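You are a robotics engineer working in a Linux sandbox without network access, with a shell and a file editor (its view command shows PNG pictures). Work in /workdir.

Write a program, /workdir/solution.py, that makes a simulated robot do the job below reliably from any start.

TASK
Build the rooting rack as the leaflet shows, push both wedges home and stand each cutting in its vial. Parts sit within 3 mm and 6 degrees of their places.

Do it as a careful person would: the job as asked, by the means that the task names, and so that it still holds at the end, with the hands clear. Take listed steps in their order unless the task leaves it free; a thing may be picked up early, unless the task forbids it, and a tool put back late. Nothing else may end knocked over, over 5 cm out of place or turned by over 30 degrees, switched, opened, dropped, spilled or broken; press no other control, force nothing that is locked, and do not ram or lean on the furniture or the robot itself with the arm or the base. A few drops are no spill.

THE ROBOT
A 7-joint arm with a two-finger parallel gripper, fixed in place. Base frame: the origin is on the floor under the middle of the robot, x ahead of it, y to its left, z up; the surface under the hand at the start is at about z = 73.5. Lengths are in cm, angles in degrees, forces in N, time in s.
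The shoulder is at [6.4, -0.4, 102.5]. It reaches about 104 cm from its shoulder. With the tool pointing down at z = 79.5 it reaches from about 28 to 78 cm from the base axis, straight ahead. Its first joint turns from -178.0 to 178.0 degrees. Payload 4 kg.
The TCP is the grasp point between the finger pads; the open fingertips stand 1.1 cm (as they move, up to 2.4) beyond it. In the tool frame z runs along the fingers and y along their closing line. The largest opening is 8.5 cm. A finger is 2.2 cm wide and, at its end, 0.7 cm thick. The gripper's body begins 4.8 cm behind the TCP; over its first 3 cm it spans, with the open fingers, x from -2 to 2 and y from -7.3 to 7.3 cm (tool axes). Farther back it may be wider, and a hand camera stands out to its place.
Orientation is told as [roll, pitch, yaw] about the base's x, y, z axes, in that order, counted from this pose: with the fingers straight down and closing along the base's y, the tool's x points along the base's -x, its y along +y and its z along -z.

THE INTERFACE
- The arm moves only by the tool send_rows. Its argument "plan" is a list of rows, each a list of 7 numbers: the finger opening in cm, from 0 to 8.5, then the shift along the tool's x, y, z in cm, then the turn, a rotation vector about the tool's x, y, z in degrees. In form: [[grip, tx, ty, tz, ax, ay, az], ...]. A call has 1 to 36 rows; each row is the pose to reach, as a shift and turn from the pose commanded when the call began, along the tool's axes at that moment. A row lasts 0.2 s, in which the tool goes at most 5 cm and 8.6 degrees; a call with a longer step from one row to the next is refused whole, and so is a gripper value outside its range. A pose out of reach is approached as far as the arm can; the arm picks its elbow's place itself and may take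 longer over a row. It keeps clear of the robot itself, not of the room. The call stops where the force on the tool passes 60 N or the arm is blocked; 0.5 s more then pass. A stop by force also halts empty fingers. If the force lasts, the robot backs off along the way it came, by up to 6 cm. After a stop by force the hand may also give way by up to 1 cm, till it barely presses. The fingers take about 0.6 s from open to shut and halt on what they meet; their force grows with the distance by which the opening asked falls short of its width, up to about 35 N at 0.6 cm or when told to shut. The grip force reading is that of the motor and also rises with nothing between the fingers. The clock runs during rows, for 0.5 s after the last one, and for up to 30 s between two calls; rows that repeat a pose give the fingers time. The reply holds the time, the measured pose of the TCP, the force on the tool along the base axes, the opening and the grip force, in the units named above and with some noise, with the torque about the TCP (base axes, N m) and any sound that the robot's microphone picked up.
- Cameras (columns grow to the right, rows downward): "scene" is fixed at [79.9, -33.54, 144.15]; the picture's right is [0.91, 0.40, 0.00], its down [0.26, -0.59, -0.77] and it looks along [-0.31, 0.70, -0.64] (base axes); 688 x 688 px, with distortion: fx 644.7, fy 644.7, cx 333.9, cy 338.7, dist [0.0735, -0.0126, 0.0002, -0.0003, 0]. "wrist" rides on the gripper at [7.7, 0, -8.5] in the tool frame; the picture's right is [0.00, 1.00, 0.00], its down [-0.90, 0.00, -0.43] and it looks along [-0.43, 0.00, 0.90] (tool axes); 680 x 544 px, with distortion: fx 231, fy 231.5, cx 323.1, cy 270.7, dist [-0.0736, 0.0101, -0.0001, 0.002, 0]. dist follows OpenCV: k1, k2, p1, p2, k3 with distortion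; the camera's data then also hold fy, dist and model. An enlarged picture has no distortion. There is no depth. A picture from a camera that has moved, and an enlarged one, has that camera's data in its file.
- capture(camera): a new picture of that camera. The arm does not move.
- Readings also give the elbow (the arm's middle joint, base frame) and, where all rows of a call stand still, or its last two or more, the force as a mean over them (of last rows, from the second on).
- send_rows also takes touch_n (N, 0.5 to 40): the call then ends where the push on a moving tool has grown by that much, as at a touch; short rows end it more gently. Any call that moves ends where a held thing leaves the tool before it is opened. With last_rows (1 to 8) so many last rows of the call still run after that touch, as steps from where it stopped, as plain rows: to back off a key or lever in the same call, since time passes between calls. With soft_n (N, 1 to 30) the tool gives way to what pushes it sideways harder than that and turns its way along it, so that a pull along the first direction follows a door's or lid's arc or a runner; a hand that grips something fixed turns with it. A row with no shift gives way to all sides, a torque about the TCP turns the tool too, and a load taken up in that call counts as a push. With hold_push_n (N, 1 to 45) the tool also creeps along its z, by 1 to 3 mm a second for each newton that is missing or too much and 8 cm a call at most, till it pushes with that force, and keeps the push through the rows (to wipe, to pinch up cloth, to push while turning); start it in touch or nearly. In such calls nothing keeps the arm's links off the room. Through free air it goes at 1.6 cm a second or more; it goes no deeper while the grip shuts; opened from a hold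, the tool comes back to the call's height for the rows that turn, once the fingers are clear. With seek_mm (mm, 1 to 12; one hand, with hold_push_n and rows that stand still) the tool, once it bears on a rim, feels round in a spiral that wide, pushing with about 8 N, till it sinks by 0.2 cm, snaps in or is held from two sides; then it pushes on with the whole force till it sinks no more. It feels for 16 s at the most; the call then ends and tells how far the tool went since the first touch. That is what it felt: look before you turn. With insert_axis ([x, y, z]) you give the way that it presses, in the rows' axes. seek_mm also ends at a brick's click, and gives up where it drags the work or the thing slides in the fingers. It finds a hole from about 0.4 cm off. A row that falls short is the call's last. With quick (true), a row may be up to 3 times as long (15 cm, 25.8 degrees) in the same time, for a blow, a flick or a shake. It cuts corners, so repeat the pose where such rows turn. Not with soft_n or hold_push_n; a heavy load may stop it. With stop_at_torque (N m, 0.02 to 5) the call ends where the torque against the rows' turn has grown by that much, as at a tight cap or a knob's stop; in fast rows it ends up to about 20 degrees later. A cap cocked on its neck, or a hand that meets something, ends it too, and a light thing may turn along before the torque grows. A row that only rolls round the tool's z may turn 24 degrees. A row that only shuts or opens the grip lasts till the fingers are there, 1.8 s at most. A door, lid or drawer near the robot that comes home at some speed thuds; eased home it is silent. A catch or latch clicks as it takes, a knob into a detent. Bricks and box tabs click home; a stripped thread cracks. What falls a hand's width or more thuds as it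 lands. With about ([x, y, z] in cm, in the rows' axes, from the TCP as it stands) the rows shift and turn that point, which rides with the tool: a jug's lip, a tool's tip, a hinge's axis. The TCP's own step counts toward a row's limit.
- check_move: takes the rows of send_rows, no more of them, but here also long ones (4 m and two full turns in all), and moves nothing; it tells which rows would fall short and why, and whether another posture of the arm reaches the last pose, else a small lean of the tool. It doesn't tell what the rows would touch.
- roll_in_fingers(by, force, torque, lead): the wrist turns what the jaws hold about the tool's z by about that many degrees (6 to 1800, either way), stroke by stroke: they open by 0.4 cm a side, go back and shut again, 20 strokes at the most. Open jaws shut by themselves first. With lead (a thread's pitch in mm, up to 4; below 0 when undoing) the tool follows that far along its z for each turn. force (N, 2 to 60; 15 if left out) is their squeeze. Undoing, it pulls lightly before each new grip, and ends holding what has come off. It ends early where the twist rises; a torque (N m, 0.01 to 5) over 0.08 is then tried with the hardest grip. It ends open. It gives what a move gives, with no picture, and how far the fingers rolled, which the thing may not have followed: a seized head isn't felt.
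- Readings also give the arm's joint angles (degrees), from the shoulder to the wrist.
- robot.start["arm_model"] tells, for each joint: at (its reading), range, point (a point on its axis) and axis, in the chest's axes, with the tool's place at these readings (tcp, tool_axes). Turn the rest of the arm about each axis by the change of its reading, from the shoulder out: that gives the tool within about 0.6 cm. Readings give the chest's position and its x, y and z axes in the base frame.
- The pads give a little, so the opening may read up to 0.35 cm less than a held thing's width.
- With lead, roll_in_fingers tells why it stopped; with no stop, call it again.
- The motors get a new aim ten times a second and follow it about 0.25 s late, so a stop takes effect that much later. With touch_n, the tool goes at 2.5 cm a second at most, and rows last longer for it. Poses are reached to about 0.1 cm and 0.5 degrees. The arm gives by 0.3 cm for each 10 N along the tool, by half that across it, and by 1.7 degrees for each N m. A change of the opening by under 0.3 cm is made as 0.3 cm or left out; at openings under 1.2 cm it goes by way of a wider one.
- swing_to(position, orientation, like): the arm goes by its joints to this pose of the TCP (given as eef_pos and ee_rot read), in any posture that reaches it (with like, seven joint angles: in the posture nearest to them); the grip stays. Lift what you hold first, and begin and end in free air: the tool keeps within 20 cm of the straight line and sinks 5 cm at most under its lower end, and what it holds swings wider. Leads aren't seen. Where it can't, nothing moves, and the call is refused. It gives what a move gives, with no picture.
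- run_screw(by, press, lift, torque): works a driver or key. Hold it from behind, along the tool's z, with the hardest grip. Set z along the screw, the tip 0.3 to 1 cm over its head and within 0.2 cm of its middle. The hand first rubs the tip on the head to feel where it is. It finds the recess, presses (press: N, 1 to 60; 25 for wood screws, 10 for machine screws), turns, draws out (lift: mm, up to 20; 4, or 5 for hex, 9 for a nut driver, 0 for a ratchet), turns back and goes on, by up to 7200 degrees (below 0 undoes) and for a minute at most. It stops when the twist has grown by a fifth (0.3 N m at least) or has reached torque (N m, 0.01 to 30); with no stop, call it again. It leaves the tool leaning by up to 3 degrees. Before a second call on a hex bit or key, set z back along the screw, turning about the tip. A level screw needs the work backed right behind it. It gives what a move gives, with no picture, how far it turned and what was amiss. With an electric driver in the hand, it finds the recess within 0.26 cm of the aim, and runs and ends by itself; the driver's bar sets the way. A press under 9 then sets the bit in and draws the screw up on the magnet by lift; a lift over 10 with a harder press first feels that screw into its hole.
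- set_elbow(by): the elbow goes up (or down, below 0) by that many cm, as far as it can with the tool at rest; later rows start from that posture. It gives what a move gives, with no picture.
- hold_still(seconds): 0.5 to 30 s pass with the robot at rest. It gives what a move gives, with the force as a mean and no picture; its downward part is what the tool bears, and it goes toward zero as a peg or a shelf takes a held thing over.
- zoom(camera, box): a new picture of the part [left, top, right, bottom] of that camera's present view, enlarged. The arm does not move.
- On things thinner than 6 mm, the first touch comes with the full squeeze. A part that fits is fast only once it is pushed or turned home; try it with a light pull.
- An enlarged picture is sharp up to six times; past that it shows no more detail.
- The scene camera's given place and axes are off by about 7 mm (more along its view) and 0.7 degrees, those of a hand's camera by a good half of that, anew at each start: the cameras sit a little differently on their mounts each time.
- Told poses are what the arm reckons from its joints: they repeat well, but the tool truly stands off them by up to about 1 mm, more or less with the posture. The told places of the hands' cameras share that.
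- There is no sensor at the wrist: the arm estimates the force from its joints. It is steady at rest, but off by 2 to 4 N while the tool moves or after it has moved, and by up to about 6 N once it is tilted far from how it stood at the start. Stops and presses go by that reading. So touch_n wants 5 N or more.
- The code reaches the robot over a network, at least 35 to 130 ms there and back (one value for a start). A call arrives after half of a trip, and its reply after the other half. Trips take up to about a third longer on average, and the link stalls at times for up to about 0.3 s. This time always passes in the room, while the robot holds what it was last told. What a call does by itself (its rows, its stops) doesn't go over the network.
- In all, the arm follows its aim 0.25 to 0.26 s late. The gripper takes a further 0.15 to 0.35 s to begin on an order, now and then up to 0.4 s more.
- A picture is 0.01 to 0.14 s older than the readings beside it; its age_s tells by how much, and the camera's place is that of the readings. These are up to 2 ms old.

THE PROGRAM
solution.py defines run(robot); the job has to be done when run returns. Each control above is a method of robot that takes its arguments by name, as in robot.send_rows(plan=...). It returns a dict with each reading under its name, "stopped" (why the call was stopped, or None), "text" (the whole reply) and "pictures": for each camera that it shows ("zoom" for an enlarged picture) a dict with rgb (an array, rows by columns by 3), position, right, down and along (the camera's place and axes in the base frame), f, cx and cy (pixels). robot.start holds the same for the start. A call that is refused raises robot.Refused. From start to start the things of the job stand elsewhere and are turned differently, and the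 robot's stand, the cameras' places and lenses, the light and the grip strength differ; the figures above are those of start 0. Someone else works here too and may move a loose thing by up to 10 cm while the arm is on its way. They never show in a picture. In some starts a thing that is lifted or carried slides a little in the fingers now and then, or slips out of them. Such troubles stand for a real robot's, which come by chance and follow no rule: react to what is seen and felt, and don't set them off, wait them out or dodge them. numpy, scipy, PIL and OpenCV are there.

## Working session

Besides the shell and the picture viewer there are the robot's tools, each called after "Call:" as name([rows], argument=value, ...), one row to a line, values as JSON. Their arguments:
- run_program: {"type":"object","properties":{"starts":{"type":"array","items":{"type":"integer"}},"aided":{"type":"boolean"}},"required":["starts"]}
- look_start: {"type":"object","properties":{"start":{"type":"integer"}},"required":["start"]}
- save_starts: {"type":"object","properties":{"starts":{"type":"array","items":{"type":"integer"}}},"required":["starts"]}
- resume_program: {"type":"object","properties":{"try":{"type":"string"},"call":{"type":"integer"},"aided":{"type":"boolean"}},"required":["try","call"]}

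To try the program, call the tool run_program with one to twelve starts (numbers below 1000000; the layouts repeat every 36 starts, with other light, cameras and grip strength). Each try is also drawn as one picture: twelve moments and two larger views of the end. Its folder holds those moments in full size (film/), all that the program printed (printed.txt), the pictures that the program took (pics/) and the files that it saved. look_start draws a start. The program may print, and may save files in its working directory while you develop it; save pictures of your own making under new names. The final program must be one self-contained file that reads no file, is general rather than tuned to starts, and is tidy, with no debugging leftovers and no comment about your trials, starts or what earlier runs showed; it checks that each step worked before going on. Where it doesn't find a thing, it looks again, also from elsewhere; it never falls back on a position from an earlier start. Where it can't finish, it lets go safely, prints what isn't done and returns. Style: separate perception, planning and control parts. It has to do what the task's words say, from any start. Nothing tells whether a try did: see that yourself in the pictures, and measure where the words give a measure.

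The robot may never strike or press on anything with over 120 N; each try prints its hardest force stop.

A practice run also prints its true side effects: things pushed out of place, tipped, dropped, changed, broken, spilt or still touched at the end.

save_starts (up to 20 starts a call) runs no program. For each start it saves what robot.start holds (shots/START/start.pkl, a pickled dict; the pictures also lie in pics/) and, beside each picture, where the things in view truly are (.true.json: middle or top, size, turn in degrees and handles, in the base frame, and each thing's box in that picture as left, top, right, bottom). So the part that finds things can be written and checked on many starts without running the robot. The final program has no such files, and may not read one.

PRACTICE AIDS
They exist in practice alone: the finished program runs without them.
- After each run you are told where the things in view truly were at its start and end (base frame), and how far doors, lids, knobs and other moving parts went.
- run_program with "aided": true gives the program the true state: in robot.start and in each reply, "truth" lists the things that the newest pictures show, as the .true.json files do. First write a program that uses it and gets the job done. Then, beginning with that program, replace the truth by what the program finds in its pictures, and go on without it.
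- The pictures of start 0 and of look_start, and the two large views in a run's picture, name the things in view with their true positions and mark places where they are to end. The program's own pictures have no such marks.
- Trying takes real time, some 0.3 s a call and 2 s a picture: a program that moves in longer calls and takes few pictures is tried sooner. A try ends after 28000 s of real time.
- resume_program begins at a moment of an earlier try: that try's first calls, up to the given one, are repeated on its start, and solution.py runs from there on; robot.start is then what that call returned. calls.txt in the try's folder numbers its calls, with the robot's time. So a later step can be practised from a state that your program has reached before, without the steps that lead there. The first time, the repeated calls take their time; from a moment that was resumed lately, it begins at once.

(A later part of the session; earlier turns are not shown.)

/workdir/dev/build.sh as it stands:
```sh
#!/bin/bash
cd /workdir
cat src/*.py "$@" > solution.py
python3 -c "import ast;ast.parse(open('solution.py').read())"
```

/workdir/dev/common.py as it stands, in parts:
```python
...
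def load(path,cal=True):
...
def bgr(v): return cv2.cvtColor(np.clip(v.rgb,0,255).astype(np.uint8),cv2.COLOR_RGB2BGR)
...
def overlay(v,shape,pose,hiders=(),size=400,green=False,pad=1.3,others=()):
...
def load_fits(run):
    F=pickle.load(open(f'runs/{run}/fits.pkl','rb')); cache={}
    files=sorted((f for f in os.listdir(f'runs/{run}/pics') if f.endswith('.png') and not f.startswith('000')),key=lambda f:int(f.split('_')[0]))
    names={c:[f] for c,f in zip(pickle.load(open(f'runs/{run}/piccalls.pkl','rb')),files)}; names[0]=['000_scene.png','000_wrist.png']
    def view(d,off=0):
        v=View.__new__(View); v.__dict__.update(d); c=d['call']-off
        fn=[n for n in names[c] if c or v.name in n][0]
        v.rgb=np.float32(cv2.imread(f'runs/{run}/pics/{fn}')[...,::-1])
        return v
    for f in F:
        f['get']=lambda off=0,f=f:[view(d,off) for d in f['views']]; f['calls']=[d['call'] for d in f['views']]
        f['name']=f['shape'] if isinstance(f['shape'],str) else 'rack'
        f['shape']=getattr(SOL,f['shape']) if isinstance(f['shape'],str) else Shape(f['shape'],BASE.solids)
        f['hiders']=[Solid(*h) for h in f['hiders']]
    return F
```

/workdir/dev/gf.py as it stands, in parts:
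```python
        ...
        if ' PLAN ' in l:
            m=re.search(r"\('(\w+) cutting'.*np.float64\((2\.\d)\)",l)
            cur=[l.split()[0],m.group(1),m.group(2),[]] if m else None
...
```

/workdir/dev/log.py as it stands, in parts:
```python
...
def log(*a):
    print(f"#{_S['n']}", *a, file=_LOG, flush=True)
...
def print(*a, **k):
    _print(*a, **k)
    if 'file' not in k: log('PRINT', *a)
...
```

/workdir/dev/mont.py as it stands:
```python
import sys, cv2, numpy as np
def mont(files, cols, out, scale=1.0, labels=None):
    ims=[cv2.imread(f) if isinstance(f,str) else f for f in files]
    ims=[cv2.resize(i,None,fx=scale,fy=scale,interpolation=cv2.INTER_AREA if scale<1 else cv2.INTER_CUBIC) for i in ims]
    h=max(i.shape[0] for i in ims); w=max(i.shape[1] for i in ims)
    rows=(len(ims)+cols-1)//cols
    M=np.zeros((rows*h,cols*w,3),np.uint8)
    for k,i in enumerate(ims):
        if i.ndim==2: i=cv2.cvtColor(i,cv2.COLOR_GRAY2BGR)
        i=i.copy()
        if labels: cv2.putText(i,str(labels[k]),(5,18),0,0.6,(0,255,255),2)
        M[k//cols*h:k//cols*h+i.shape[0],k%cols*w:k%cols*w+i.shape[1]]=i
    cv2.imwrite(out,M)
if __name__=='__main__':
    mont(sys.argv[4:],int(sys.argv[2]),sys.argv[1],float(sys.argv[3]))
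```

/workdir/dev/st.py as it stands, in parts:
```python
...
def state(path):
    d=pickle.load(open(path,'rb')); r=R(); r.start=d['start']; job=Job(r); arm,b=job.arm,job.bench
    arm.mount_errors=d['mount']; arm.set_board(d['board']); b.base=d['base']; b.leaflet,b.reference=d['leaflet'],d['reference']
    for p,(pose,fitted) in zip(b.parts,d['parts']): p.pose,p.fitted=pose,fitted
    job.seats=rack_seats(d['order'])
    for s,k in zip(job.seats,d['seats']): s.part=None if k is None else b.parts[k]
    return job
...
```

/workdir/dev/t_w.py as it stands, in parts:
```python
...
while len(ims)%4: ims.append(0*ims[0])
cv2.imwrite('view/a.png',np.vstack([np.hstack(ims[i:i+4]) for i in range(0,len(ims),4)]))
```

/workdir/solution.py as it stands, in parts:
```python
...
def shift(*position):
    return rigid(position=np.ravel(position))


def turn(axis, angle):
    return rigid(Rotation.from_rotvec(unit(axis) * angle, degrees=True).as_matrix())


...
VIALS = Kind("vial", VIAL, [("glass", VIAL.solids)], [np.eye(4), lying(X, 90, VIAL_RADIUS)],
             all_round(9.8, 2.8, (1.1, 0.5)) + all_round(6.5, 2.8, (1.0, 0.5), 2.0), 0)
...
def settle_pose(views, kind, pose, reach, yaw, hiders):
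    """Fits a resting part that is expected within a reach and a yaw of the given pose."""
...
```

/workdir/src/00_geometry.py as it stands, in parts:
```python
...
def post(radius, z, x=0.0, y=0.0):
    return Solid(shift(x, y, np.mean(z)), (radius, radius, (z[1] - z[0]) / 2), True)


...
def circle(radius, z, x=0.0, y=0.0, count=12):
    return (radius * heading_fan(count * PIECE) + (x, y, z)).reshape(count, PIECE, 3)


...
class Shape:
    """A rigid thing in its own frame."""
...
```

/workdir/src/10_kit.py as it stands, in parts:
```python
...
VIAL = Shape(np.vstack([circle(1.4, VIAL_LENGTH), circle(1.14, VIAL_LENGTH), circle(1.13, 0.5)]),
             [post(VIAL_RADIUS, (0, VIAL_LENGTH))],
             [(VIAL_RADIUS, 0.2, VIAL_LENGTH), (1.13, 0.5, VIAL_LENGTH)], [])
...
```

```bash
cd /workdir; grep "PRINT\|PLAN.*vial" runs/029_start9/log.txt | sed 's/np.float64//g; s/array//g; s/  */ /g' | cut -c1-150 | grep -v cutting | head -40;  dev/lg 029_start9 455 480 | grep "fit\|PRINT"; dev/lg 029_start9 352 372
```

```text
#277 PRINT right wedge: the wedge has slid in the fingers
#312 PLAN vial 1 ('vial', ([-11.78, 8.34, 0. ]), '>', ([-9.6, 0. , 0.8]), True, (2.8), 0, 0, (0.1))
#345 PLAN vial 2 ('vial', ([-25.86, -10.35, 0. ]), '>', ([-3.2, 0. , 0.8]), True, (2.8), 0, 0, (0.1))
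#360 PRINT vial 2: the vial has slid in the fingers
#385 PLAN vial 3 ('vial', ([-39.42, -15.87, 0. ]), '>', ([3.2, 0. , 0.8]), True, (2.8), 0, 0, (0.3))
#400 PRINT vial 3: the vial has slid in the fingers
#425 PLAN vial 4 ('vial', ([-27.44, 10.76, 0.5 ]), '>', ([ -9.24, -11.25, 1.4 ]), False, (2.8), 20, 20, (1.6))
#448 PLAN vial 4 ('vial', ([ -9.24, -11.25, 1.4 ]), '>', ([9.6, 0. , 0.8]), True, (2.8), 40, 50, (2.9))
#456 PRINT vial 4: the vial lies otherwise than it seemed
#457 PLAN vial 4 ('vial', ([-18.98, -16.91, 1.4 ]), '>', ([-40., -12., 0.]), False, (2.8), 30, 60, (3.8))
#462 PRINT vial 4: the vial lies otherwise than it seemed
#463 PLAN vial 4 ('vial', ([ -9.28, -11.33, 1.4 ]), '>', ([9.6, 0. , 0.8]), True, (2.8), 40, 50, (2.9))
#471 PRINT vial 4: the vial lies otherwise than it seemed
#472 PLAN vial 4 ('vial', ([-18.96, -16.91, 1.4 ]), '>', ([-40., -12., 0.]), False, (2.8), 30, 60, (3.8))
#477 PRINT vial 4: the vial lies otherwise than it seemed
#478 PLAN vial 4 ('vial', ([ -9.26, -11.36, 1.4 ]), '>', ([9.6, 0. , 0.8]), True, (2.8), 40, 50, (2.9))
#486 PRINT vial 4: the vial lies otherwise than it seemed
#487 PLAN vial 4 ('vial', ([-19.06, -16.97, 1.4 ]), '>', ([-40., -12., 0.]), False, (2.8), 30, 60, (3.3))
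#492 PRINT vial 4: the vial lies otherwise than it seemed
#493 PLAN vial 4 ('vial', ([ -9.27, -11.33, 1.4 ]), '>', ([9.6, 0. , 0.8]), True, (2.8), 40, 50, (2.9))
#501 PRINT vial 4: the vial lies otherwise than it seemed
#502 PLAN vial 4 ('vial', ([-18.98, -16.93, 1.4 ]), '>', ([-40., -12., 0.]), False, (2.8), 30, 60, (3.6))
#507 PRINT vial 4: the vial lies otherwise than it seemed
#508 PLAN vial 4 ('vial', ([ -9.25, -11.33, 1.4 ]), '>', ([9.6, 0. , 0.8]), True, (2.8), 40, 50, (2.9))
#526 PRINT vial 4: the vial has slid in the fingers
#802 PRINT calls 802 real 1798 t 1359.8
#456 fit confirm VIAL [455, 456] [-0. -0.03 0. -0. -0. 0.21] s0.56 at [ -9.3 -11.29 1.4 ]
#456 fit confirm VIAL [455, 456] [ 0.02 -0.03 0. -0. -0. 0.24] s0.56 at [ -9.32 -11.3 1.4 ]
#456 fit confirm VIAL [455, 456] [-0.19 -0.01 0. -0. -0. -0.08] s0.56 at [-18.98 -16.91 1.4 ]
#456 PRINT vial 4: the vial lies otherwise than it seemed
#462 fit confirm VIAL [461, 462] [ 0.08 -0.06 0. -0. 0. 0.5 ] s0.47 at [-18.86 -16.96 1.4 ]
#462 fit confirm VIAL [461, 462] [-0.01 -0.06 0. -0. -0. 0.23] s0.44 at [-18.95 -16.98 1.4 ]
#462 fit confirm VIAL [461, 462] [-0.11 -0.03 0. 0. -0. -0.52] s0.48 at [ -9.28 -11.33 1.4 ]
#462 PRINT vial 4: the vial lies otherwise than it seemed
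#468 fit confirm VIAL [467, 468] [ 0. -0. 0. -0. -0. -0.09] s0.53 at [ -9.28 -11.34 1.4 ]
#468 fit confirm VIAL [467, 468] [ 0.01 -0.01 0. -0. -0. -0.14] s0.53 at [ -9.28 -11.34 1.4 ]
#468 fit confirm VIAL [467, 468] [-0.26 -0.01 0. 0. 0. 0.26] s0.49 at [-19.02 -16.99 1.4 ]
#471 fit confirm VIAL [470, 471] [-0.02 -0.03 0. 0. 0. 0.23] s0.56 at [ -9.29 -11.29 1.4 ]
#471 fit confirm VIAL [470, 471] [-0. -0.03 0. 0. 0. 0.23] s0.56 at [ -9.3 -11.3 1.4]
#471 fit confirm VIAL [470, 471] [-0.18 -0.01 0. -0. -0. -0.08] s0.56 at [-18.96 -16.91 1.4 ]
#471 PRINT vial 4: the vial lies otherwise than it seemed
#477 fit confirm VIAL [476, 477] [-0.06 -0.07 0. 0. 0. 0.48] s0.46 at [-18.95 -17.04 1.4 ]
#477 fit confirm VIAL [476, 477] [-0.06 -0.07 0. -0. -0. 0.5 ] s0.46 at [-18.95 -17.04 1.4 ]
#477 fit confirm VIAL [476, 477] [-0.23 -0.03 -0. -0. -0. -0.61] s0.49 at [ -9.26 -11.36 1.4 ]
#477 PRINT vial 4: the vial lies otherwise than it seemed
#352 send_ n1 t458 [-25.95 -10.35 11.11] F [-1.8 1.9 -0.7] g 2.73 19.9 
#353 send_ n4 t460 [-25.94 -10.24 12.6 ] F [ 0.3 2.9 -0.2] g 2.73 19.8 
#354 send_ n4 t461 [-25.91 -10.36 23.61] F [-0.1 2.8 -2.4] g 2.73 20.2 
#355 swing n0 t464 [-3.18 0.04 27.51] F [-1.1 1.7 -0.5] g 2.73 20.4 
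#356 send_ n2 t464 [-3.2 -0. 23.57] F [ 0. -0.1 -0.8] g 2.73 20.2 
#360 held VIAL [357, 358, 360] [-0.16 -0.01 0.68 -0. 0.49 0. ] s0.54 at [-3.27 0.02 11.83]
#360 PRINT vial 2: the vial has slid in the fingers
#361 send_ n1 t467 [-3.22 0.02 24.26] F [-1. 1.5 -2.3] g 2.73 19.4 
#362 send_ n3 t469 [-3.04 0.04 24.22] F [-1.9 2.4 -1.7] g 2.73 19.8 
#366 held VIAL [363, 364, 366] [ 0.04 0.03 -0.01 0. 0.26 -0. ] s0.55 at [-3.13 0.01 12.48]
#367 send_ n2 {'touch_n': 8.0} t472 [-3.04 0.06 21.78] F [-2. 1.6 -0.8] g 2.73 20.0 
#371 held VIAL [368, 369, 371] [-0.02 0.04 -0. -0.02 -0.27 -0. ] s0.45 at [-3.21 -0.02 10.05]
#372 send_ n2 t476 [-3.06 0.02 21.05] F [-1.6 1.1 -2. ] g 2.73 19.8 
```

```bash
cd /workdir; cat > dev/t_v.py <<'E'
from common import *
import glob
ims=[]
for run in sorted(os.listdir('runs')):
    if not os.path.exists(f'runs/{run}/fits.pkl') or run<'020': continue
    try: F=load_fits(run)
    except Exception as e: continue
    seen=set()
    for f in F:
        if f['who']=='confirm' and f['shape'] is VIAL and abs(f['pose'][2,2])<0.5 and tuple(f['calls']) not in seen:
            seen.add(tuple(f['calls'])); v=f['get']()[-1]
            im=cv2.resize(bgr(v),(440,352),interpolation=cv2.INTER_AREA)
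            cv2.putText(im,f"{run} {f['calls'][-1]}",(4,14),0,0.5,(255,255,255)); ims.append(im)
    print(run,sorted(seen))
ims=ims[-int(sys.argv[1]):][:9]
while len(ims)%3: ims.append(0*ims[0])
cv2.imwrite('view/a.png',np.vstack([np.hstack(ims[i:i+3]) for i in range(0,len(ims),3)]))
E
dev/py dev/t_v.py 18; cat dev/common.py
```

```text
020_start19 []
021_start19 []
022_start19 []
023_start1 []
023_start19 []
023_start6 []
024_start1 []
024_start19 []
024_start6 []
028_start1 []
029_start0 []
029_start18 []
029_start2 []
029_start20 []
029_start42 []
029_start9 [(429, 430), (432, 433), (452, 453), (455, 456), (461, 462), (467, 468), (470, 471), (476, 477), (482, 483), (485, 486), (491, 492), (497, 498), (500, 501), (506, 507), (512, 513), (515, 516)]
030_start20 []
import sys, pickle, time, glob, numpy as np, cv2
sys.path.insert(0,'/workdir'); sys.path.insert(0,'/workdir/dev')
from solution import *
from mont import mont
np.set_printoptions(suppress=True,linewidth=170,precision=2)
class R: pass
def load(path,cal=True):
    d=pickle.load(open(path,'rb')); r=R(); r.start=d['start']; arm=Arm(r); arm.set_board(d['board'])
    cam=lambda p: rigid(Rotation.from_matrix(np.c_[p['right'],p['down'],p['along']]).as_matrix(),p['position'])
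    mount=inv(told_tool(r.start))@cam(r.start['pictures']['wrist'])
    views=[arm.view(p,'wrist') for p,_ in d['pics']]
    for v in views: v.told=(v.told[0],v.told[0]@inv(mount)); arm.locate(v)
    if cal:
        board,sup=fit_pose(views,LANDMARKS,np.eye(4),(1.2,1.2,0.4,0,0,1.2))
        arm.set_board(arm.board@board); [arm.locate(v) for v in views]
        b,m,sup=calibrate(views)
        arm.set_board(arm.board@b); arm.mount_errors['wrist']=m; [arm.locate(v) for v in views]
        d['sup']=sup
    return d,arm,views
def bgr(v): return cv2.cvtColor(np.clip(v.rgb,0,255).astype(np.uint8),cv2.COLOR_RGB2BGR)
def truths(d,arm):
    out=[]; by=untwist(arm.board)[5]
    for t in d['truth']:
        p=apply(inv(arm.board),t['centre'])
        if not any(n==t['name'] and norm(p-q)<0.5 for n,q,_,_ in out): out.append((t['name'],p,(t['yaw']-by+180)%360-180,t['tilt']))
    return out
SURVEYS=['runs/008_start0/survey.pkl']+sorted(glob.glob('runs/009_*/survey.pkl'),key=lambda s:int(s.split('start')[1].split('/')[0]))
def overlay(v,shape,pose,hiders=(),size=400,green=False,pad=1.3,others=()):
    uv=v.project(apply(pose,shape.skin)); lo,hi=np.clip(uv.min(0),0,v.size),np.clip(uv.max(0),0,v.size); c=(lo+hi)/2; h=max((hi-lo).max()/2*pad,10); k=size/(2*h)
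    M=np.array([[k,0,size/2-k*c[0]],[0,k,size/2-k*c[1]]])
    src=bgr(v) if not green else cv2.cvtColor(np.clip(128+greenness(v.rgb)*500,0,255).astype(np.uint8),cv2.COLOR_GRAY2BGR)
    im=cv2.warpAffine(src,M,(size,size),flags=cv2.INTER_CUBIC)
    for sh,po,col in ((shape,pose,(0,0,255)),*[(a,b,(255,255,0)) for a,b in others]):
        for pc in visible_pieces(v,sh,po,hiders):
            for q in (v.project(apply(po,pc[::3]))@M[:,:2].T+M[:,2]):
                if 0<=q[0]<size-1 and 0<=q[1]<size-1: im[int(round(q[1])),int(round(q[0]))]=col; im[int(round(q[1]))+(q[1]<size-2),int(round(q[0]))]=col
    return im
import solution as SOL, os
def load_fits(run):
    F=pickle.load(open(f'runs/{run}/fits.pkl','rb')); cache={}
    files=sorted((f for f in os.listdir(f'runs/{run}/pics') if f.endswith('.png') and not f.startswith('000')),key=lambda f:int(f.split('_')[0]))
    names={c:[f] for c,f in zip(pickle.load(open(f'runs/{run}/piccalls.pkl','rb')),files)}; names[0]=['000_scene.png','000_wrist.png']
    def view(d,off=0):
        v=View.__new__(View); v.__dict__.update(d); c=d['call']-off
        fn=[n for n in names[c] if c or v.name in n][0]
        v.rgb=np.float32(cv2.imread(f'runs/{run}/pics/{fn}')[...,::-1])
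        return v
    for f in F:
        f['get']=lambda off=0,f=f:[view(d,off) for d in f['views']]; f['calls']=[d['call'] for d in f['views']]
        f['name']=f['shape'] if isinstance(f['shape'],str) else 'rack'
        f['shape']=getattr(SOL,f['shape']) if isinstance(f['shape'],str) else Shape(f['shape'],BASE.solids)
        f['hiders']=[Solid(*h) for h in f['hiders']]
    return F
```

View /workdir/view/a.png

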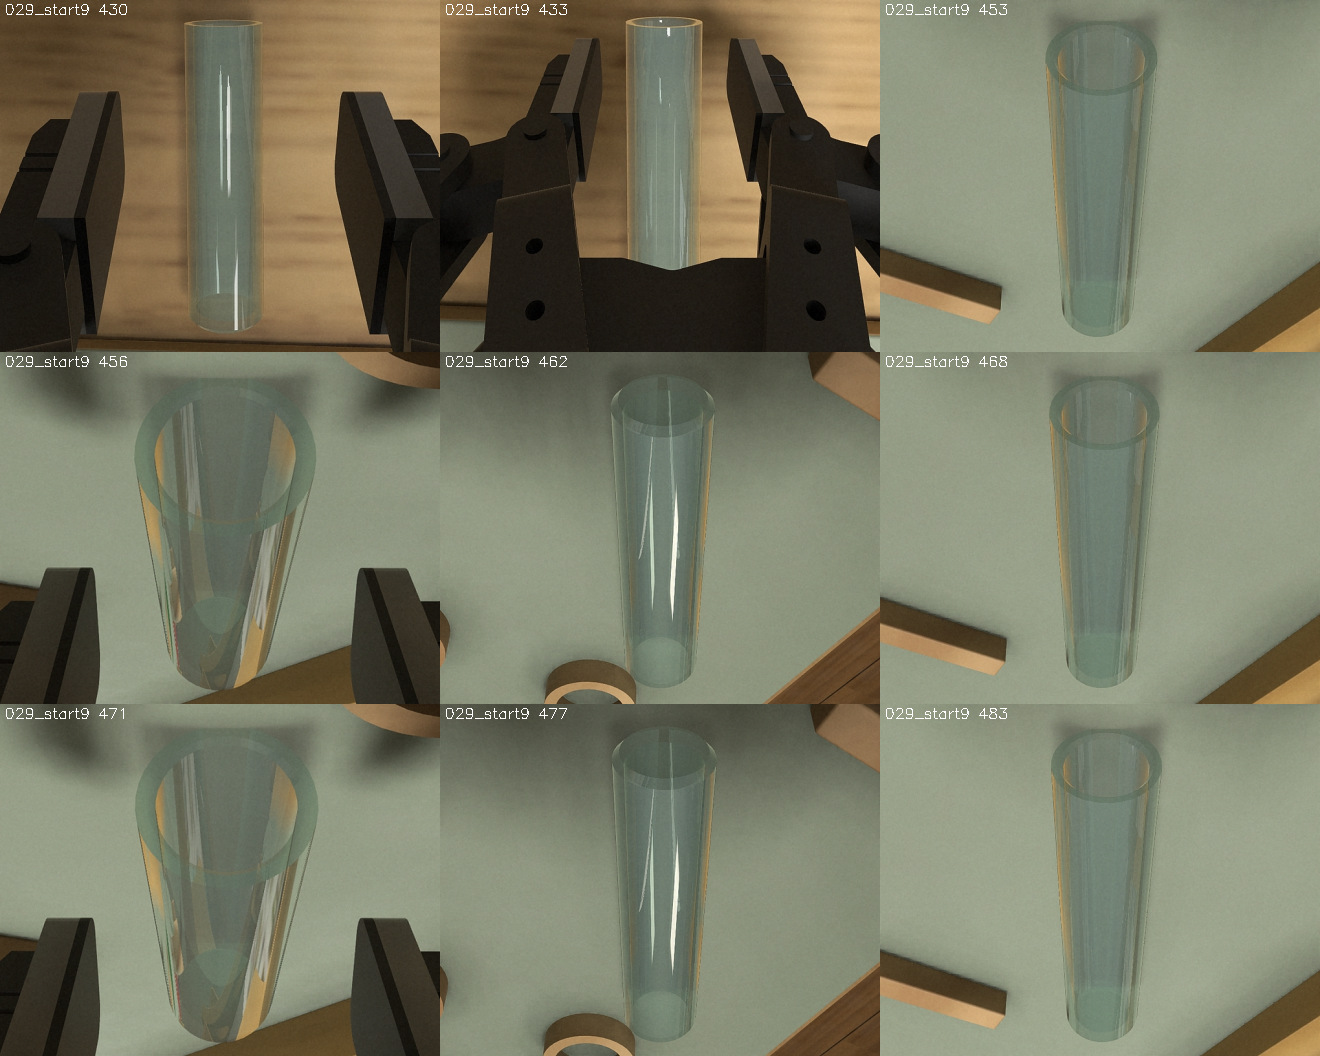

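```bash
cd /workdir; ls shots | head -40 | tr '\n' ' '; python3 - <<'E'
import json,glob
for s in (0,9):
    for f in glob.glob(f'/workdir/shots/{s}/pics/*scene*.true.json'):
        d=json.load(open(f)); d=d if isinstance(d,list) else d.get('things',d)
        for t in d:
            if 'vial' in t['name']: print(s,t)
E
cat > dev/t_v2.py <<'E'
from common import *
F=load_fits('029_start9'); ims=[]
for c in (430,453,462,456):
    fs=[f for f in F if f['calls'][-1]==c and f['who']=='confirm']; f=fs[0]; v=f['get']()[-1]
    pose=f['out'] if c!=462 else fs[2]['out']
    for z in (0,11):
        sh=Shape(np.vstack([circle(1.4,11),circle(1.14,11),circle(1.13,0.5),circle(1.4,0.0)]),[post(1.5,(z-0.6,z+0.6))],[],[])
        ims.append(overlay(v,sh,pose,size=330,pad=1.1))
cv2.imwrite('view/a.png',np.vstack([np.hstack(ims[0::2]),np.hstack(ims[1::2])]))
E
dev/py dev/t_v2.py
```

```text
0 1 10 11 12 13 14 15 16 17 18 19 2 20 21 22 23 24 25 3 4 5 6 7 8 9 0 {'name': 'rooting vial', 'centre': [28.7, 66.8, 79.9], 'size': [2.8, 2.8, 11.0], 'yaw': -136.0, 'tilt': 0, 'foot_top_z': [74.4, 85.4], 'box': [290, 202, 306, 257]}
0 {'name': 'rooting vial', 'centre': [36.1, 83.1, 74.9], 'size': [2.8, 2.8, 11.0], 'yaw': 136.0, 'tilt': 90, 'foot_top_z': [72.9, 76.9], 'box': [337, 211, 388, 233]}
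0 {'name': 'rooting vial', 'centre': [21.6, 69.7, 79.9], 'size': [2.8, 2.8, 11.0], 'yaw': -154.0, 'tilt': 0, 'foot_top_z': [74.4, 85.4], 'box': [265, 189, 282, 243]}
0 {'name': 'rooting vial', 'centre': [18.3, 51.0, 79.9], 'size': [2.8, 2.8, 11.0], 'yaw': -27.0, 'tilt': 0, 'foot_top_z': [74.4, 85.4], 'box': [200, 229, 223, 287]}
9 {'name': 'rooting vial', 'centre': [42.3, 37.9, 79.9], 'size': [2.8, 2.8, 11.0], 'yaw': 75.0, 'tilt': 0, 'foot_top_z': [74.4, 85.4], 'box': [153, 214, 179, 271]}
9 {'name': 'rooting vial', 'centre': [74.4, 26.2, 74.9], 'size': [2.8, 2.8, 11.0], 'yaw': -88.0, 'tilt': 90, 'foot_top_z': [72.9, 76.9], 'box': [313, 214, 358, 245]}
9 {'name': 'rooting vial', 'centre': [47.8, 24.4, 79.9], 'size': [2.8, 2.8, 11.0], 'yaw': 89.0, 'tilt': 0, 'foot_top_z': [74.4, 85.4], 'box': [221, 236, 243, 294]}
9 {'name': 'rooting vial', 'centre': [66.5, 10.3, 79.9], 'size': [2.8, 2.8, 11.0], 'yaw': 4.0, 'tilt': 0, 'foot_top_z': [74.4, 85.4], 'box': [353, 231, 370, 288]}
```

View /workdir/view/a.png

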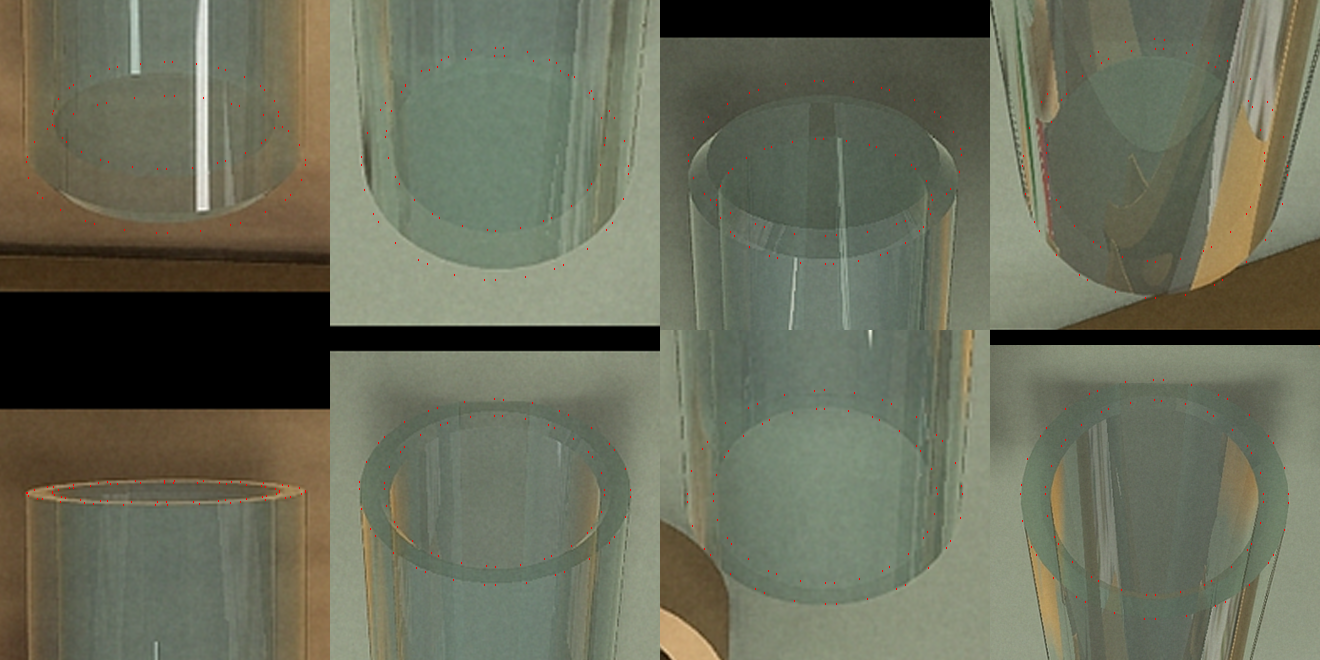

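```bash
cd /workdir; cat > dev/t_v3.py <<'E'
from common import *
import solution as S
F=load_fits('029_start9'); seen=set()
rods=VIAL.rods
def mk(cs,rods): return Shape(np.vstack([circle(*c) for c in cs]),VIAL.solids,rods,[])
A=[(1.4,11),(1.14,11),(1.13,0.5)]; B=A+[(1.2,0),(1.4,0.2)]; C=A+[(1.2,0)]
for f in F:
    if f['who']=='confirm' and f['shape'] is VIAL and abs(f['pose'][2,2])<0.5 and tuple(f['calls']) not in seen:
        seen.add(tuple(f['calls'])); vs=f['get'](); p=f['out']; fl=shift(11*Z)@turn(X,180)
        if abs(p[0,3]+18.9)<1: p=p@fl
        row=[]
        for cs in (A,B,C):
          for r in (rods,[]):
            K=replace(VIALS,shape=mk(cs,r)); use=vs if r else vs[1:]
            (a,sa),(b,sb)=[settle_pose(use,K,q,0.2,1,f['hiders']) for q in (p,p@fl)]
            row.append(f'{sa:.2f} {sa-sb:+.2f}')
        print(f['calls'],' | '.join(row))
E
dev/py dev/t_v3.py
```

```text
Traceback (most recent call last):
  File "/workdir/dev/t_v3.py", line 15, in <module>
    (a,sa),(b,sb)=[settle_pose(use,K,q,0.2,1,f['hiders']) for q in (p,p@fl)]
                   ~~~~~~~~~~~^^^^^^^^^^^^^^^^^^^^^^^^^^^
  File "/workdir/solution.py", line 907, in settle_pose
    return fit_pose(views, kind.shape, pose, spread, hiders, axes, guesses=40)
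  File "/workdir/solution.py", line 2098, in fit_pose
    chain = [sys._getframe(i).f_code.co_name for i in (1, 2, 3, 4, 5)]
             ~~~~~~~~~~~~~^^^
ValueError: call stack is not deep enough
```

```bash
cd /workdir; dev/build.sh; dev/py dev/t_v3.py
```

```text
[429, 430] 0.51 +0.06 | 0.64 +0.24 | 0.50 +0.07 | 0.55 +0.23 | 0.50 +0.07 | 0.56 +0.25
[432, 433] 0.73 +0.03 | 0.93 +0.05 | 0.73 +0.14 | 0.93 +0.47 | 0.73 +0.13 | 0.93 +0.45
[452, 453] 0.52 +0.04 | 0.43 +0.11 | 0.50 +0.03 | 0.40 +0.07 | 0.49 +0.04 | 0.35 +0.09
[455, 456] 0.56 -0.01 | 0.28 -0.06 | 0.55 +0.03 | 0.32 +0.01 | 0.54 +0.02 | 0.31 +0.02
[461, 462] 0.48 +0.01 | 0.33 +0.05 | 0.52 +0.05 | 0.45 +0.22 | 0.51 +0.03 | 0.40 +0.11
[467, 468] 0.53 +0.04 | 0.41 +0.12 | 0.50 +0.02 | 0.38 +0.06 | 0.50 +0.04 | 0.34 +0.05
[470, 471] 0.56 -0.00 | 0.33 -0.02 | 0.54 +0.00 | 0.34 -0.02 | 0.54 +0.02 | 0.33 +0.06
[476, 477] 0.49 +0.02 | 0.34 +0.05 | 0.51 +0.07 | 0.46 +0.16 | 0.50 +0.04 | 0.41 +0.13
[482, 483] 0.53 +0.03 | 0.42 +0.15 | 0.51 +0.02 | 0.38 +0.05 | 0.50 +0.02 | 0.35 +0.05
[485, 486] 0.57 -0.00 | 0.31 -0.03 | 0.55 +0.02 | 0.32 +0.00 | 0.55 +0.02 | 0.30 +0.02
[491, 492] 0.49 +0.01 | 0.34 +0.07 | 0.52 +0.06 | 0.47 +0.15 | 0.51 +0.03 | 0.42 +0.12
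[497, 498] 0.53 +0.04 | 0.39 +0.12 | 0.51 +0.03 | 0.35 +0.04 | 0.49 +0.03 | 0.31 +0.05
[500, 501] 0.56 -0.01 | 0.29 -0.00 | 0.56 +0.02 | 0.34 +0.03 | 0.56 +0.03 | 0.29 -0.00
[506, 507] 0.50 +0.02 | 0.36 +0.11 | 0.52 +0.06 | 0.47 +0.17 | 0.51 +0.03 | 0.42 +0.15
[512, 513] 0.54 +0.05 | 0.39 +0.14 | 0.51 +0.02 | 0.37 +0.04 | 0.50 +0.03 | 0.32 +0.03
[515, 516] 0.54 +0.00 | 0.27 -0.09 | 0.53 +0.01 | 0.32 -0.00 | 0.53 +0.03 | 0.28 -0.02
```

```bash
cd /workdir; cat > dev/t_v3.py <<'E'
from common import *
import solution as S, copy
F=load_fits('029_start9'); seen=set()
rods=VIAL.rods
def mk(cs,rods): return Shape(np.vstack([circle(*c) for c in cs]),VIAL.solids,rods,[])
A=[(1.4,11),(1.14,11),(1.13,0.5)]; B=A+[(1.2,0),(1.4,0.2)]; C=[(1.4,11),(1.14,11),(1.1,0.45),(1.24,0),(1.4,0.16)]
for f in F:
    if f['who']=='confirm' and f['shape'] is VIAL and abs(f['pose'][2,2])<0.5 and tuple(f['calls']) not in seen:
        seen.add(tuple(f['calls'])); vs=f['get'](); p=f['out']; fl=shift(11*Z)@turn(X,180)
        if abs(p[0,3]+18.9)<1: p=p@fl
        row=[]
        for cs in (B,C):
          for g in (1,2,3.5):
            K=replace(VIALS,shape=mk(cs,[])); v=copy.copy(vs[1]); v.rgb=v.rgb*g
            (a,sa),(b,sb)=[settle_pose([v],K,q,0.1,0.3,f['hiders']) for q in (p,p@fl)]
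            row.append(f'{sa:.2f} {sa-sb:+.2f}')
        print(f['calls'],' | '.join(row))
        if len(seen)>9: break
E
dev/py dev/t_v3.py
```

```text
[429, 430] 0.55 +0.23 | 0.65 +0.27 | 0.71 +0.24 | 0.51 +0.20 | 0.57 +0.18 | 0.64 +0.17
[432, 433] 0.93 +0.49 | 0.94 +0.43 | 0.94 +0.38 | 0.93 +0.53 | 0.94 +0.50 | 0.94 +0.44
[452, 453] 0.40 +0.07 | 0.49 +0.04 | 0.53 +0.02 | 0.38 +0.05 | 0.47 +0.03 | 0.51 -0.00
[455, 456] 0.31 +0.01 | 0.42 -0.01 | 0.51 +0.01 | 0.30 +0.01 | 0.43 +0.06 | 0.49 +0.04
[461, 462] 0.46 +0.18 | 0.58 +0.22 | 0.65 +0.21 | 0.34 +0.02 | 0.46 +0.02 | 0.55 +0.11
[467, 468] 0.38 +0.06 | 0.47 +0.04 | 0.53 +0.06 | 0.37 +0.06 | 0.47 +0.05 | 0.52 +0.05
[470, 471] 0.33 -0.02 | 0.46 -0.02 | 0.54 -0.01 | 0.32 +0.01 | 0.42 -0.03 | 0.49 -0.03
[476, 477] 0.44 +0.17 | 0.57 +0.20 | 0.64 +0.16 | 0.34 +0.01 | 0.49 +0.13 | 0.52 +0.04
[482, 483] 0.38 +0.05 | 0.48 +0.04 | 0.54 +0.03 | 0.38 +0.05 | 0.47 +0.04 | 0.51 +0.01
[485, 486] 0.33 +0.01 | 0.46 +0.02 | 0.53 -0.01 | 0.31 +0.01 | 0.43 +0.00 | 0.51 +0.01
```

```bash
cd /workdir; cat > dev/mv.py <<'E'
import sys,glob,pickle,numpy as np,re
np.set_printoptions(suppress=True,precision=1)
N='cheek cheek slate rail wedge wedge vial vial vial vial purple green red yellow'.split()
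for r in sys.argv[1:]:
    fs=sorted(glob.glob(f'runs/{r}/state*.pkl'),key=lambda s:int(re.findall(r'state(\d+)',s)[0]))
    last={}; out=[]
    plans=[(int(l.split()[0][1:]),l) for l in open(f'runs/{r}/log.txt') if ' PLAN ' in l]
    prints=[l.strip()[:70] for l in open(f'runs/{r}/log.txt') if ' PRINT ' in l and 'where it was' in l]
    for f in fs:
        d=pickle.load(open(f,'rb'))
        for k,(p,fit) in enumerate(d['parts']):
            if p is None or fit: continue
            if k in last and np.linalg.norm(p[:3,3]-last[k][1][:3,3])>1.5:
                own=any(last[k][0]-25<=n<=d['n'] and ("('"+N[k] in l or 'nudge '+N[k] in l) and 'False' in l for n,l in plans)
                if not own: out.append(f"  {last[k][0]}-{d['n']} {N[k]} {last[k][1][:3,3]} -> {p[:3,3]}")
            last[k]=d['n'],p
    print(r,prints[:5],*out[:8],sep='\n')
E
python3 dev/mv.py 024_start19 024_start1 024_start6 029_start18 029_start2 029_start20 029_start42
```

```text
024_start19
['#284 PRINT vial 1: the vial is not where it was']
  176-222 wedge [-25.8  -1.    0. ] -> [-16.4  -0.    9. ]
  233-268 wedge [  4.3 -10.9   0. ] -> [16.4  0.2  8.9]
024_start1
[]
  171-207 wedge [-35.1  -1.6   0. ] -> [-15.7  -0.    9. ]
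024_start6
['#227 PRINT left wedge: the wedge is not where it was']
029_start18
['#206 PRINT left wedge: the wedge is not where it was', '#321 PRINT vial 1: the vial is not where it was', '#384 PRINT vial 2: the vial is not where it was']
  194-202 wedge [ -3.6 -10.6   0. ] -> [ -2.1 -11.9   0. ]
  202-260 wedge [ -2.1 -11.9   0. ] -> [-15.7   0.    9. ]
  271-306 wedge [39.1 -6.5  0. ] -> [15.7 -0.   9.1]
  761-797 yellow [32.5  0.3  1.5] -> [ 9.5  0.  11.8]
029_start2
['#29 PRINT left cheek: something close by is not where it was', '#290 PRINT vial 1: something close by is not where it was', '#533 PRINT purple cutting: the purple cutting is not where it was']
  193-229 wedge [-35.5  -8.3   0. ] -> [-15.8  -0.    9.1]
  240-275 wedge [11.9  7.9  0. ] -> [15.7  0.   9. ]
  479-520 purple [27.  11.1  0.5] -> [23.2 12.7  0.6]
  520-526 purple [23.2 12.7  0.6] -> [21.7 13.2  0.6]
029_start20
[]
  170-206 wedge [-28.7 -21.5   0. ] -> [-15.7   0.    9. ]
  217-252 wedge [ 40.3 -15.3  -0. ] -> [15.6  0.   9. ]
  594-630 yellow [-39.9 -13.4   1.3] -> [ 9.6  0.  11.8]
029_start42
[]
  288-353 wedge [ 20.5 -10.3   0. ] -> [15.7  0.   9. ]
```

```bash
cd /workdir; for a in "029_start18 194 228" "029_start18 317 345" "029_start18 380 406" "029_start2 25 52" "029_start2 286 312" "024_start19 280 306" "024_start6 223 250"; do set -- $a; echo == $a; dev/lg $1 $2 $3 all | grep "PLAN\|PRINT\|found\|fit confirm\|share \(bears\|near\)\|fit near" | cut -c1-140; done
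```

```text
== 029_start18 194 228
#194 PLAN left wedge ('wedge', ([ -3.62, -10.6 , 0. ]), '>', ([-15.7, 0. , 9. ]), True, (1.2), 0, 0, (0.5))
#198 fit confirm WEDGE [197, 198] [-0.02 -0.01 0. 0. 0. 0.01] s0.77 at [ -3.61 -10.58 0. ]
#198 fit confirm WEDGE [197, 198] [-0.02 -0.01 0. 0. 0. 0.01] s0.77 at [ -3.61 -10.58 0. ]
#198 share bears_out wedge 1.0
#201 fit confirm WEDGE [200, 201] [0. 0.74 0. 0. 0. 2.47] s0.24 at [ -2.95 -11.02 0. ]
#201 fit confirm WEDGE [200, 201] [ 0.26 1.7 0. 0. 0. 13.27] s0.41 at [ -2.06 -11.87 0. ]
#201 share bears_out wedge nan
#201 PRINT left wedge: the wedge lies otherwise than it seemed
#202 PLAN left wedge ('wedge', ([ -2.06, -11.87, 0. ]), '>', ([-15.7, 0. , 9. ]), True, (1.2), 0, 0, (0.5))
#206 fit confirm WEDGE [205, 206] [0.15 0.09 0. 0. 0. 0.05] s0.01 at [ -2.03 -12.04 0. ]
#206 fit confirm WEDGE [205, 206] [-0.33 0.15 0. 0. 0. 0.32] s0.02 at [ -1.8 -11.61 0. ]
#206 share bears_out wedge 0.0
#206 PRINT left wedge: the wedge is not where it was
#226 found wedge (([-11.8 , -11.56, 0. ]), ([0., 0., 1.])) 0.73
#226 fit near WEDGE [210, 212, 214, 216] [-0. 0.02 -0.15 0.36 -1.63 0.14] s0.01 at [ -2.04 -11.87 -0.15]
#226 share near wedge 0.0
#226 PLAN left wedge ('wedge', ([-11.8 , -11.56, 0. ]), '>', ([-15.7, 0. , 9. ]), True, (1.2), 0, 0, (0.6))
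== 029_start18 317 345
#317 share bears_out wedge 0.94
#317 PLAN vial 1 ('vial', ([-23.97, -20.29, 0. ]), '>', ([-9.6, 0. , 0.8]), True, (2.8), 0, 0, (0.2))
#321 fit confirm VIAL [320, 321] [-0.04 -0.02 0. 0. 0. 0. ] s0.52 at [-24.01 -20.31 0. ]
#321 fit confirm VIAL [320, 321] [-0.04 -0.02 0. 0. 0. 0. ] s0.53 at [-24.01 -20.32 0. ]
#321 share bears_out vial 0.07
#321 PRINT vial 1: the vial is not where it was
#341 found vial (([-23.98, -20.3 , 0. ]), ([0., 0., 1.])) 0.49
#341 fit near VIAL [325, 327, 329, 331] [ 0.05 -0.01 -0.07 0.05 -0.44 0. ] s0.61 at [-23.93 -20.31 -0.07]
#341 share near vial 0.69
#341 PLAN vial 1 ('vial', ([-23.93, -20.31, -0.07]), '>', ([-9.6, 0. , 0.8]), True, (2.8), 0, 0, (0.2))
#345 fit confirm VIAL [344, 345] [-0.02 -0.02 0. 0. -0. -0. ] s0.56 at [-23.95 -20.33 -0.07]
#345 fit confirm VIAL [344, 345] [-0.02 -0.02 0. 0. -0. -0. ] s0.56 at [-23.95 -20.33 -0.07]
== 029_start18 380 406
#380 PLAN vial 2 ('vial', ([-37.43, -1.33, 0. ]), '>', ([-3.2, 0. , 0.8]), True, (2.8), 0, 0, (0.2))
#384 fit confirm VIAL [383, 384] [-0. -0. 0. 0. 0. 0.] s0.44 at [-37.43 -1.33 0. ]
#384 fit confirm VIAL [383, 384] [-0. -0. 0. 0. 0. 0.] s0.44 at [-37.43 -1.33 0. ]
#384 share bears_out vial 0.04
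#384 PRINT vial 2: the vial is not where it was
#404 found vial (([-37.43, -1.33, 0. ]), ([0., 0., 1.])) 0.44
#404 fit near VIAL [388, 390, 392, 394] [ 0.03 -0. 0. -0.04 -0.14 0. ] s0.63 at [-37.4 -1.33 0. ]
#404 share near vial 0.49
#404 PLAN vial 2 ('vial', ([-37.4 , -1.33, 0. ]), '>', ([-3.2, 0. , 0.8]), True, (2.8), 0, 0, (0.2))
== 029_start2 25 52
#25 found purple cutting (([27.05, 11.12, 0.5 ]), ([-0.27, -0.96, 0.04])) 0.53
#25 found green cutting (([40.57, -8.86, 1.63]), ([ 0.77, -0.61, -0.19])) 0.63
#25 found red cutting (([ 38.69, -14.61, 1.59]), ([ 0.58, -0.8 , -0.14])) 0.62
#25 found yellow cutting (([ 34.9 , -20.78, 1.85]), ([-0.22, -0.89, -0.4 ])) 0.53
#25 found wedge (([11.88, 7.88, 0. ]), ([0., 0., 1.])) 0.71
#25 found wedge (([-35.5 , -8.24, -0. ]), ([0., 0., 1.])) 0.71
#25 found vial (([-38.07, -14.21, 0. ]), ([0., 0., 1.])) 0.4
#25 found vial (([-19.37, -10.33, 0. ]), ([0., 0., 1.])) 0.4
#25 found vial (([-31.89, -2.54, 0. ]), ([0., 0., 1.])) 0.39
#25 found vial (([-26.37, -10.61, 0. ]), ([0., 0., 1.])) 0.33
#25 PLAN left cheek ('cheek', ([-22.5 , 1.5 , 1.36]), '>', ([-13.8, 0. , 2. ]), True, (1.2), 0, 0, (0.1))
#29 fit confirm CHEEK [28, 29] [ 0.01 -0.01 0. 0. 0. 0.24] s0.49 at [-22.49 1.49 1.36]
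#29 fit confirm CHEEK [28, 29] [ 0.01 -0.01 0. 0. 0. 0.24] s0.49 at [-22.49 1.49 1.36]
#29 share bears_out cheek 1.0
#29 PRINT left cheek: something close by is not where it was
#49 found wedge (([-35.49, -8.29, 0. ]), ([0., 0., 1.])) 0.72
#49 fit near WEDGE [33, 35, 37, 39] [ 0.06 0. 0.02 -1.18 -1.03 0.38] s0.80 at [-35.51 -8.3 0.02]
#49 share near wedge 0.8
#49 PLAN left cheek ('cheek', ([-22.49, 1.49, 1.36]), '>', ([-13.8, 0. , 2. ]), True, (1.2), 0, 0, (0.1))
== 029_start2 286 312
#286 share bears_out wedge 0.96
#286 PLAN vial 1 ('vial', ([-19.37, -10.33, 0. ]), '>', ([-9.6, 0. , 0.8]), True, (2.8), 0, 0, (0.1))
#290 fit confirm VIAL [289, 290] [ 0.01 -0.01 0. 0. 0. 0. ] s0.39 at [-19.36 -10.34 0. ]
#290 fit confirm VIAL [289, 290] [ 0.01 -0.01 0. 0. 0. 0. ] s0.39 at [-19.36 -10.34 0. ]
#290 share bears_out vial 0.35
#290 PRINT vial 1: something close by is not where it was
#310 found vial (([-26.38, -10.62, 0. ]), ([0., 0., 1.])) 0.37
#310 fit near VIAL [294, 296, 298, 300] [-0.17 -0.09 -0.2 -0.59 0.27 0. ] s0.50 at [-26.54 -10.69 -0.2 ]
#310 share near vial 0.65
#310 PLAN vial 1 ('vial', ([-19.36, -10.34, 0. ]), '>', ([-9.6, 0. , 0.8]), True, (2.8), 0, 0, (0.1))
== 024_start19 280 306
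#284 fit confirm VIAL [283, 284] [-0.02 -0.06 0. 0. 0. 0. ] s0.46 at [-9.16 8.21 0. ]
#284 fit confirm VIAL [283, 284] [-0.02 -0.06 0. 0. 0. 0. ] s0.46 at [-9.16 8.21 0. ]
#284 PRINT vial 1: the vial is not where it was
#304 found vial (([-9.13, 8.24, 0. ]), ([0., 0., 1.])) 0.46
#304 PLAN vial 1 ('vial', ([-9.2 , 8.26, 0.01]), '>', ([-9.67, -0.02, 0.8 ]), True, (2.8), 10, 10, (0.4))
== 024_start6 223 250
#223 REFUSED swing_to it found no way there; nothing moved
#223 REFUSED swing_to it found no way there; nothing moved
#224 REFUSED swing_to it found no way there; nothing moved
#227 fit confirm WEDGE [226, 227] [ 0. 0. -0. -0. 0. -0.] snan at [-40. -19.36 2.2 ]
#227 fit confirm WEDGE [226, 227] [ 0. 0. -0. -0. 0. -0.] snan at [-40. -19.36 2.2 ]
#227 PRINT left wedge: the wedge is not where it was
#247 found wedge (([-39.98, -19.34, 2.2 ]), ([ 0.05, -1. , 0. ])) 0.66
#247 PLAN left wedge ('wedge', ([-39.96, -19.33, 2.28]), '>', ([-15.8 , 0. , 8.96]), True, (1.2), 70, 20, (8.2))
#248 REFUSED swing_to it found no way there; nothing moved
#248 REFUSED swing_to it found no way there; nothing moved
#249 REFUSED swing_to it found no way there; nothing moved
#250 REFUSED swing_to it found no way there; nothing moved
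```

```bash
cd /workdir; cat dev/t_h.py; cat src/32_paths.py; cat dev/st.py
```

```text
from common import *
rng=np.random.default_rng(int(sys.argv[1])); import collections
res=collections.defaultdict(list)
for run in sys.argv[2:]:
    F=load_fits(run); seen=set()
    for f in F:
        if f['who']=='in_hand' and f['calls'][0] not in seen and f['s']>0.4 and (f['calls'][0]<260 or run=='024_start19'):
            seen.add(f['calls'][0]); V=f['get'](); pads=f['axes']@shift(0,0,1.3); sh=f['shape']; truth=f['out']
            row=[]
            for step in (np.zeros(6), np.r_[rng.normal()*0.3,0,rng.uniform(0.3,1.6),0,rng.normal()*5,0], np.r_[rng.normal()*0.3,0,rng.uniform(0,1.0),0,rng.uniform(12,50)*rng.choice([-1,1]),0], np.r_[5,0,5,0,120,0]):
                t=time.time(); p,s=held_pose(V,sh,pads@inv(twist(step))@inv(pads)@truth,pads,f['hiders'])
                e=norm(apply(p,sh.skin)-apply(truth,sh.skin),axis=1).max(); row.append(f"{e:.1f}/{s:.2f}")
            print(run[4:],f['name'],f['calls'][0],*row,round(time.time()-t,1),flush=True)
def clearance(points, solids, most=2.0):
    """For each set of points, its least distance from the solids, up to a cap."""
    least = np.full(len(points), most)
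    owner, points = np.repeat(np.arange(len(points)), points.shape[1]), points.reshape(-1, 3)
    low, high = points.min(0), points.max(0)
    for solid in solids:
        centre, reach = solid.pose[:3, 3], np.abs(solid.pose[:3, :3]) @ solid.half + most
        if (centre + reach > low).all() and (centre - reach < high).all():
            near = np.flatnonzero(points[:, 2] < centre[2] + reach[2])
            for axis in (0, 1):
                near = near[np.abs(points[near, axis] - centre[axis]) < reach[axis]]
            np.minimum.at(least, owner[near], solid.distance(points[near]))
    return least


def carried(poses, points):
    """The points, given in the tool frame, at each of the tool's poses."""
    return points @ poses[:, :3, :3].transpose(0, 2, 1) + poses[:, None, :3, 3]


def arm_clearance(kinematics, q, solids):
    """How far forearm and wrist stay from the solids."""
    poses, joints, _ = kinematics.forward(q)
    wrist = joints[:, 5, None]
    ends = np.stack([joints[:, 3], poses[:, :3, 3] - 22 * poses[:, :3, 2]], 1)
    spine = np.hstack([wrist + share * (ends - wrist) for share in (0, 0.3, 0.6, 1)])
    return clearance(spine, solids, 8.0) - 5.5


def between(*postures):
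    """Closely spaced postures along straight lines in joint space."""
    legs = [np.linspace(a, b, int(np.abs((b - a) * (2, 2, 1, 2, 1, 1, 1)).max() / 6) + 2)[1:]
            for a, b in zip(postures, postures[1:])]
    return np.vstack(legs)


def waypoints(kinematics, ends):
    """Postures that a route may pass: its ends, the same raised, and some strewn in between."""
    random, poses, found = np.random.default_rng(0), kinematics.forward(ends)[0], [ends]
    inward = unit((kinematics.shoulder - poses[:, :3, 3]) * (1, 1, 0))
    for rise in (2, 4, 7, 11, 16, 22):
        raised = shift(rise * Z) @ poses
        above, reached = kinematics.follow(raised, found[-1])
        raised[~reached, :3, 3] += 0.4 * rise * inward[~reached]
        found.append(kinematics.follow(raised, above)[0])
    strewn = (ends[0] + random.random((60, 1)) * (ends[1] - ends[0]) + (0, -20, 0, 5, 0, 0, 0)
              + random.normal(size=(60, 7)) * (10, 12, 0, 12, 15, 15, 15))
    return np.vstack([*found, strewn[kinematics.allowed(strewn)]])


def plan_route(kinematics, start, goal, points, solids):
    """Postures to pass from start to goal that keep the points (tool frame) clear; or None."""
    ends = kinematics.forward(np.array([start, goal]))[0]
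    tight = clearance(carried(ends, points), solids, 3.0) - 0.2
    if tight[1] < -0.2:
        return None

    def clear(postures):
        tools = kinematics.forward(postures)[0]
        away = norm(tools[:, None, :3, 3] - ends[:, :3, 3], axis=2)
        needed = np.minimum(2.8, (tight + 0.15 * np.maximum(0, away - 3)).min(1))
        return ((clearance(carried(tools, points), solids, 3.0) >= needed)
                & (arm_clearance(kinematics, postures, solids) > 0))

    nodes = waypoints(kinematics, np.array([start, goal]))
    nodes = np.vstack([nodes[:2], nodes[2:][clear(nodes[2:])]])
    lengths = 15 + norm((nodes - nodes[:, None]) * (2, 2, 1, 1.5, 0.7, 0.7, 0.4), axis=2)
    passable = lru_cache(None)(lambda a, b: clear(between(nodes[a], nodes[b])).all())
    while True:
        toward_goal, path = dijkstra(lengths, indices=1, return_predecessors=True)[1], [0]
        if toward_goal[0] < 0:
            return None
        while path[-1] != 1:
            path.append(toward_goal[path[-1]])
        blocked = next((leg for leg in zip(path, path[1:]) if not passable(*leg)), None)
        if blocked is None:
            return nodes[path[1:]]
        lengths[blocked] = lengths[blocked[::-1]] = np.inf


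def leaning(position, side, lean):
    """A tool pose with the camera towards the given bearing and the fingers leaning away from it."""
    return frame(position, -Z - np.tan(np.radians(lean)) * heading(side), heading(side))


def lookout(kinematics, tool, points, solids):
    """The posture that comes nearest to a tool pose, raised where something tall stands."""
    goals = np.array([shift(rise * Z) @ tool for rise in range(0, 20, 2)])
    q = np.clip(kinematics.solve(goals)[0], kinematics.low, kinematics.high)
    q = kinematics.follow(goals, q)[0]
    return q[np.argmax(clearance(carried(kinematics.forward(q)[0], points), solids, 3.0))]


from common import *
def state(path):
    d=pickle.load(open(path,'rb')); r=R(); r.start=d['start']; job=Job(r); arm,b=job.arm,job.bench
    arm.mount_errors=d['mount']; arm.set_board(d['board']); b.base=d['base']; b.leaflet,b.reference=d['leaflet'],d['reference']
    for p,(pose,fitted) in zip(b.parts,d['parts']): p.pose,p.fitted=pose,fitted
    job.seats=rack_seats(d['order'])
    for s,k in zip(job.seats,d['seats']): s.part=None if k is None else b.parts[k]
    return job
def tilt(T): return round(angle_between(T[:3,2],-Z))
```

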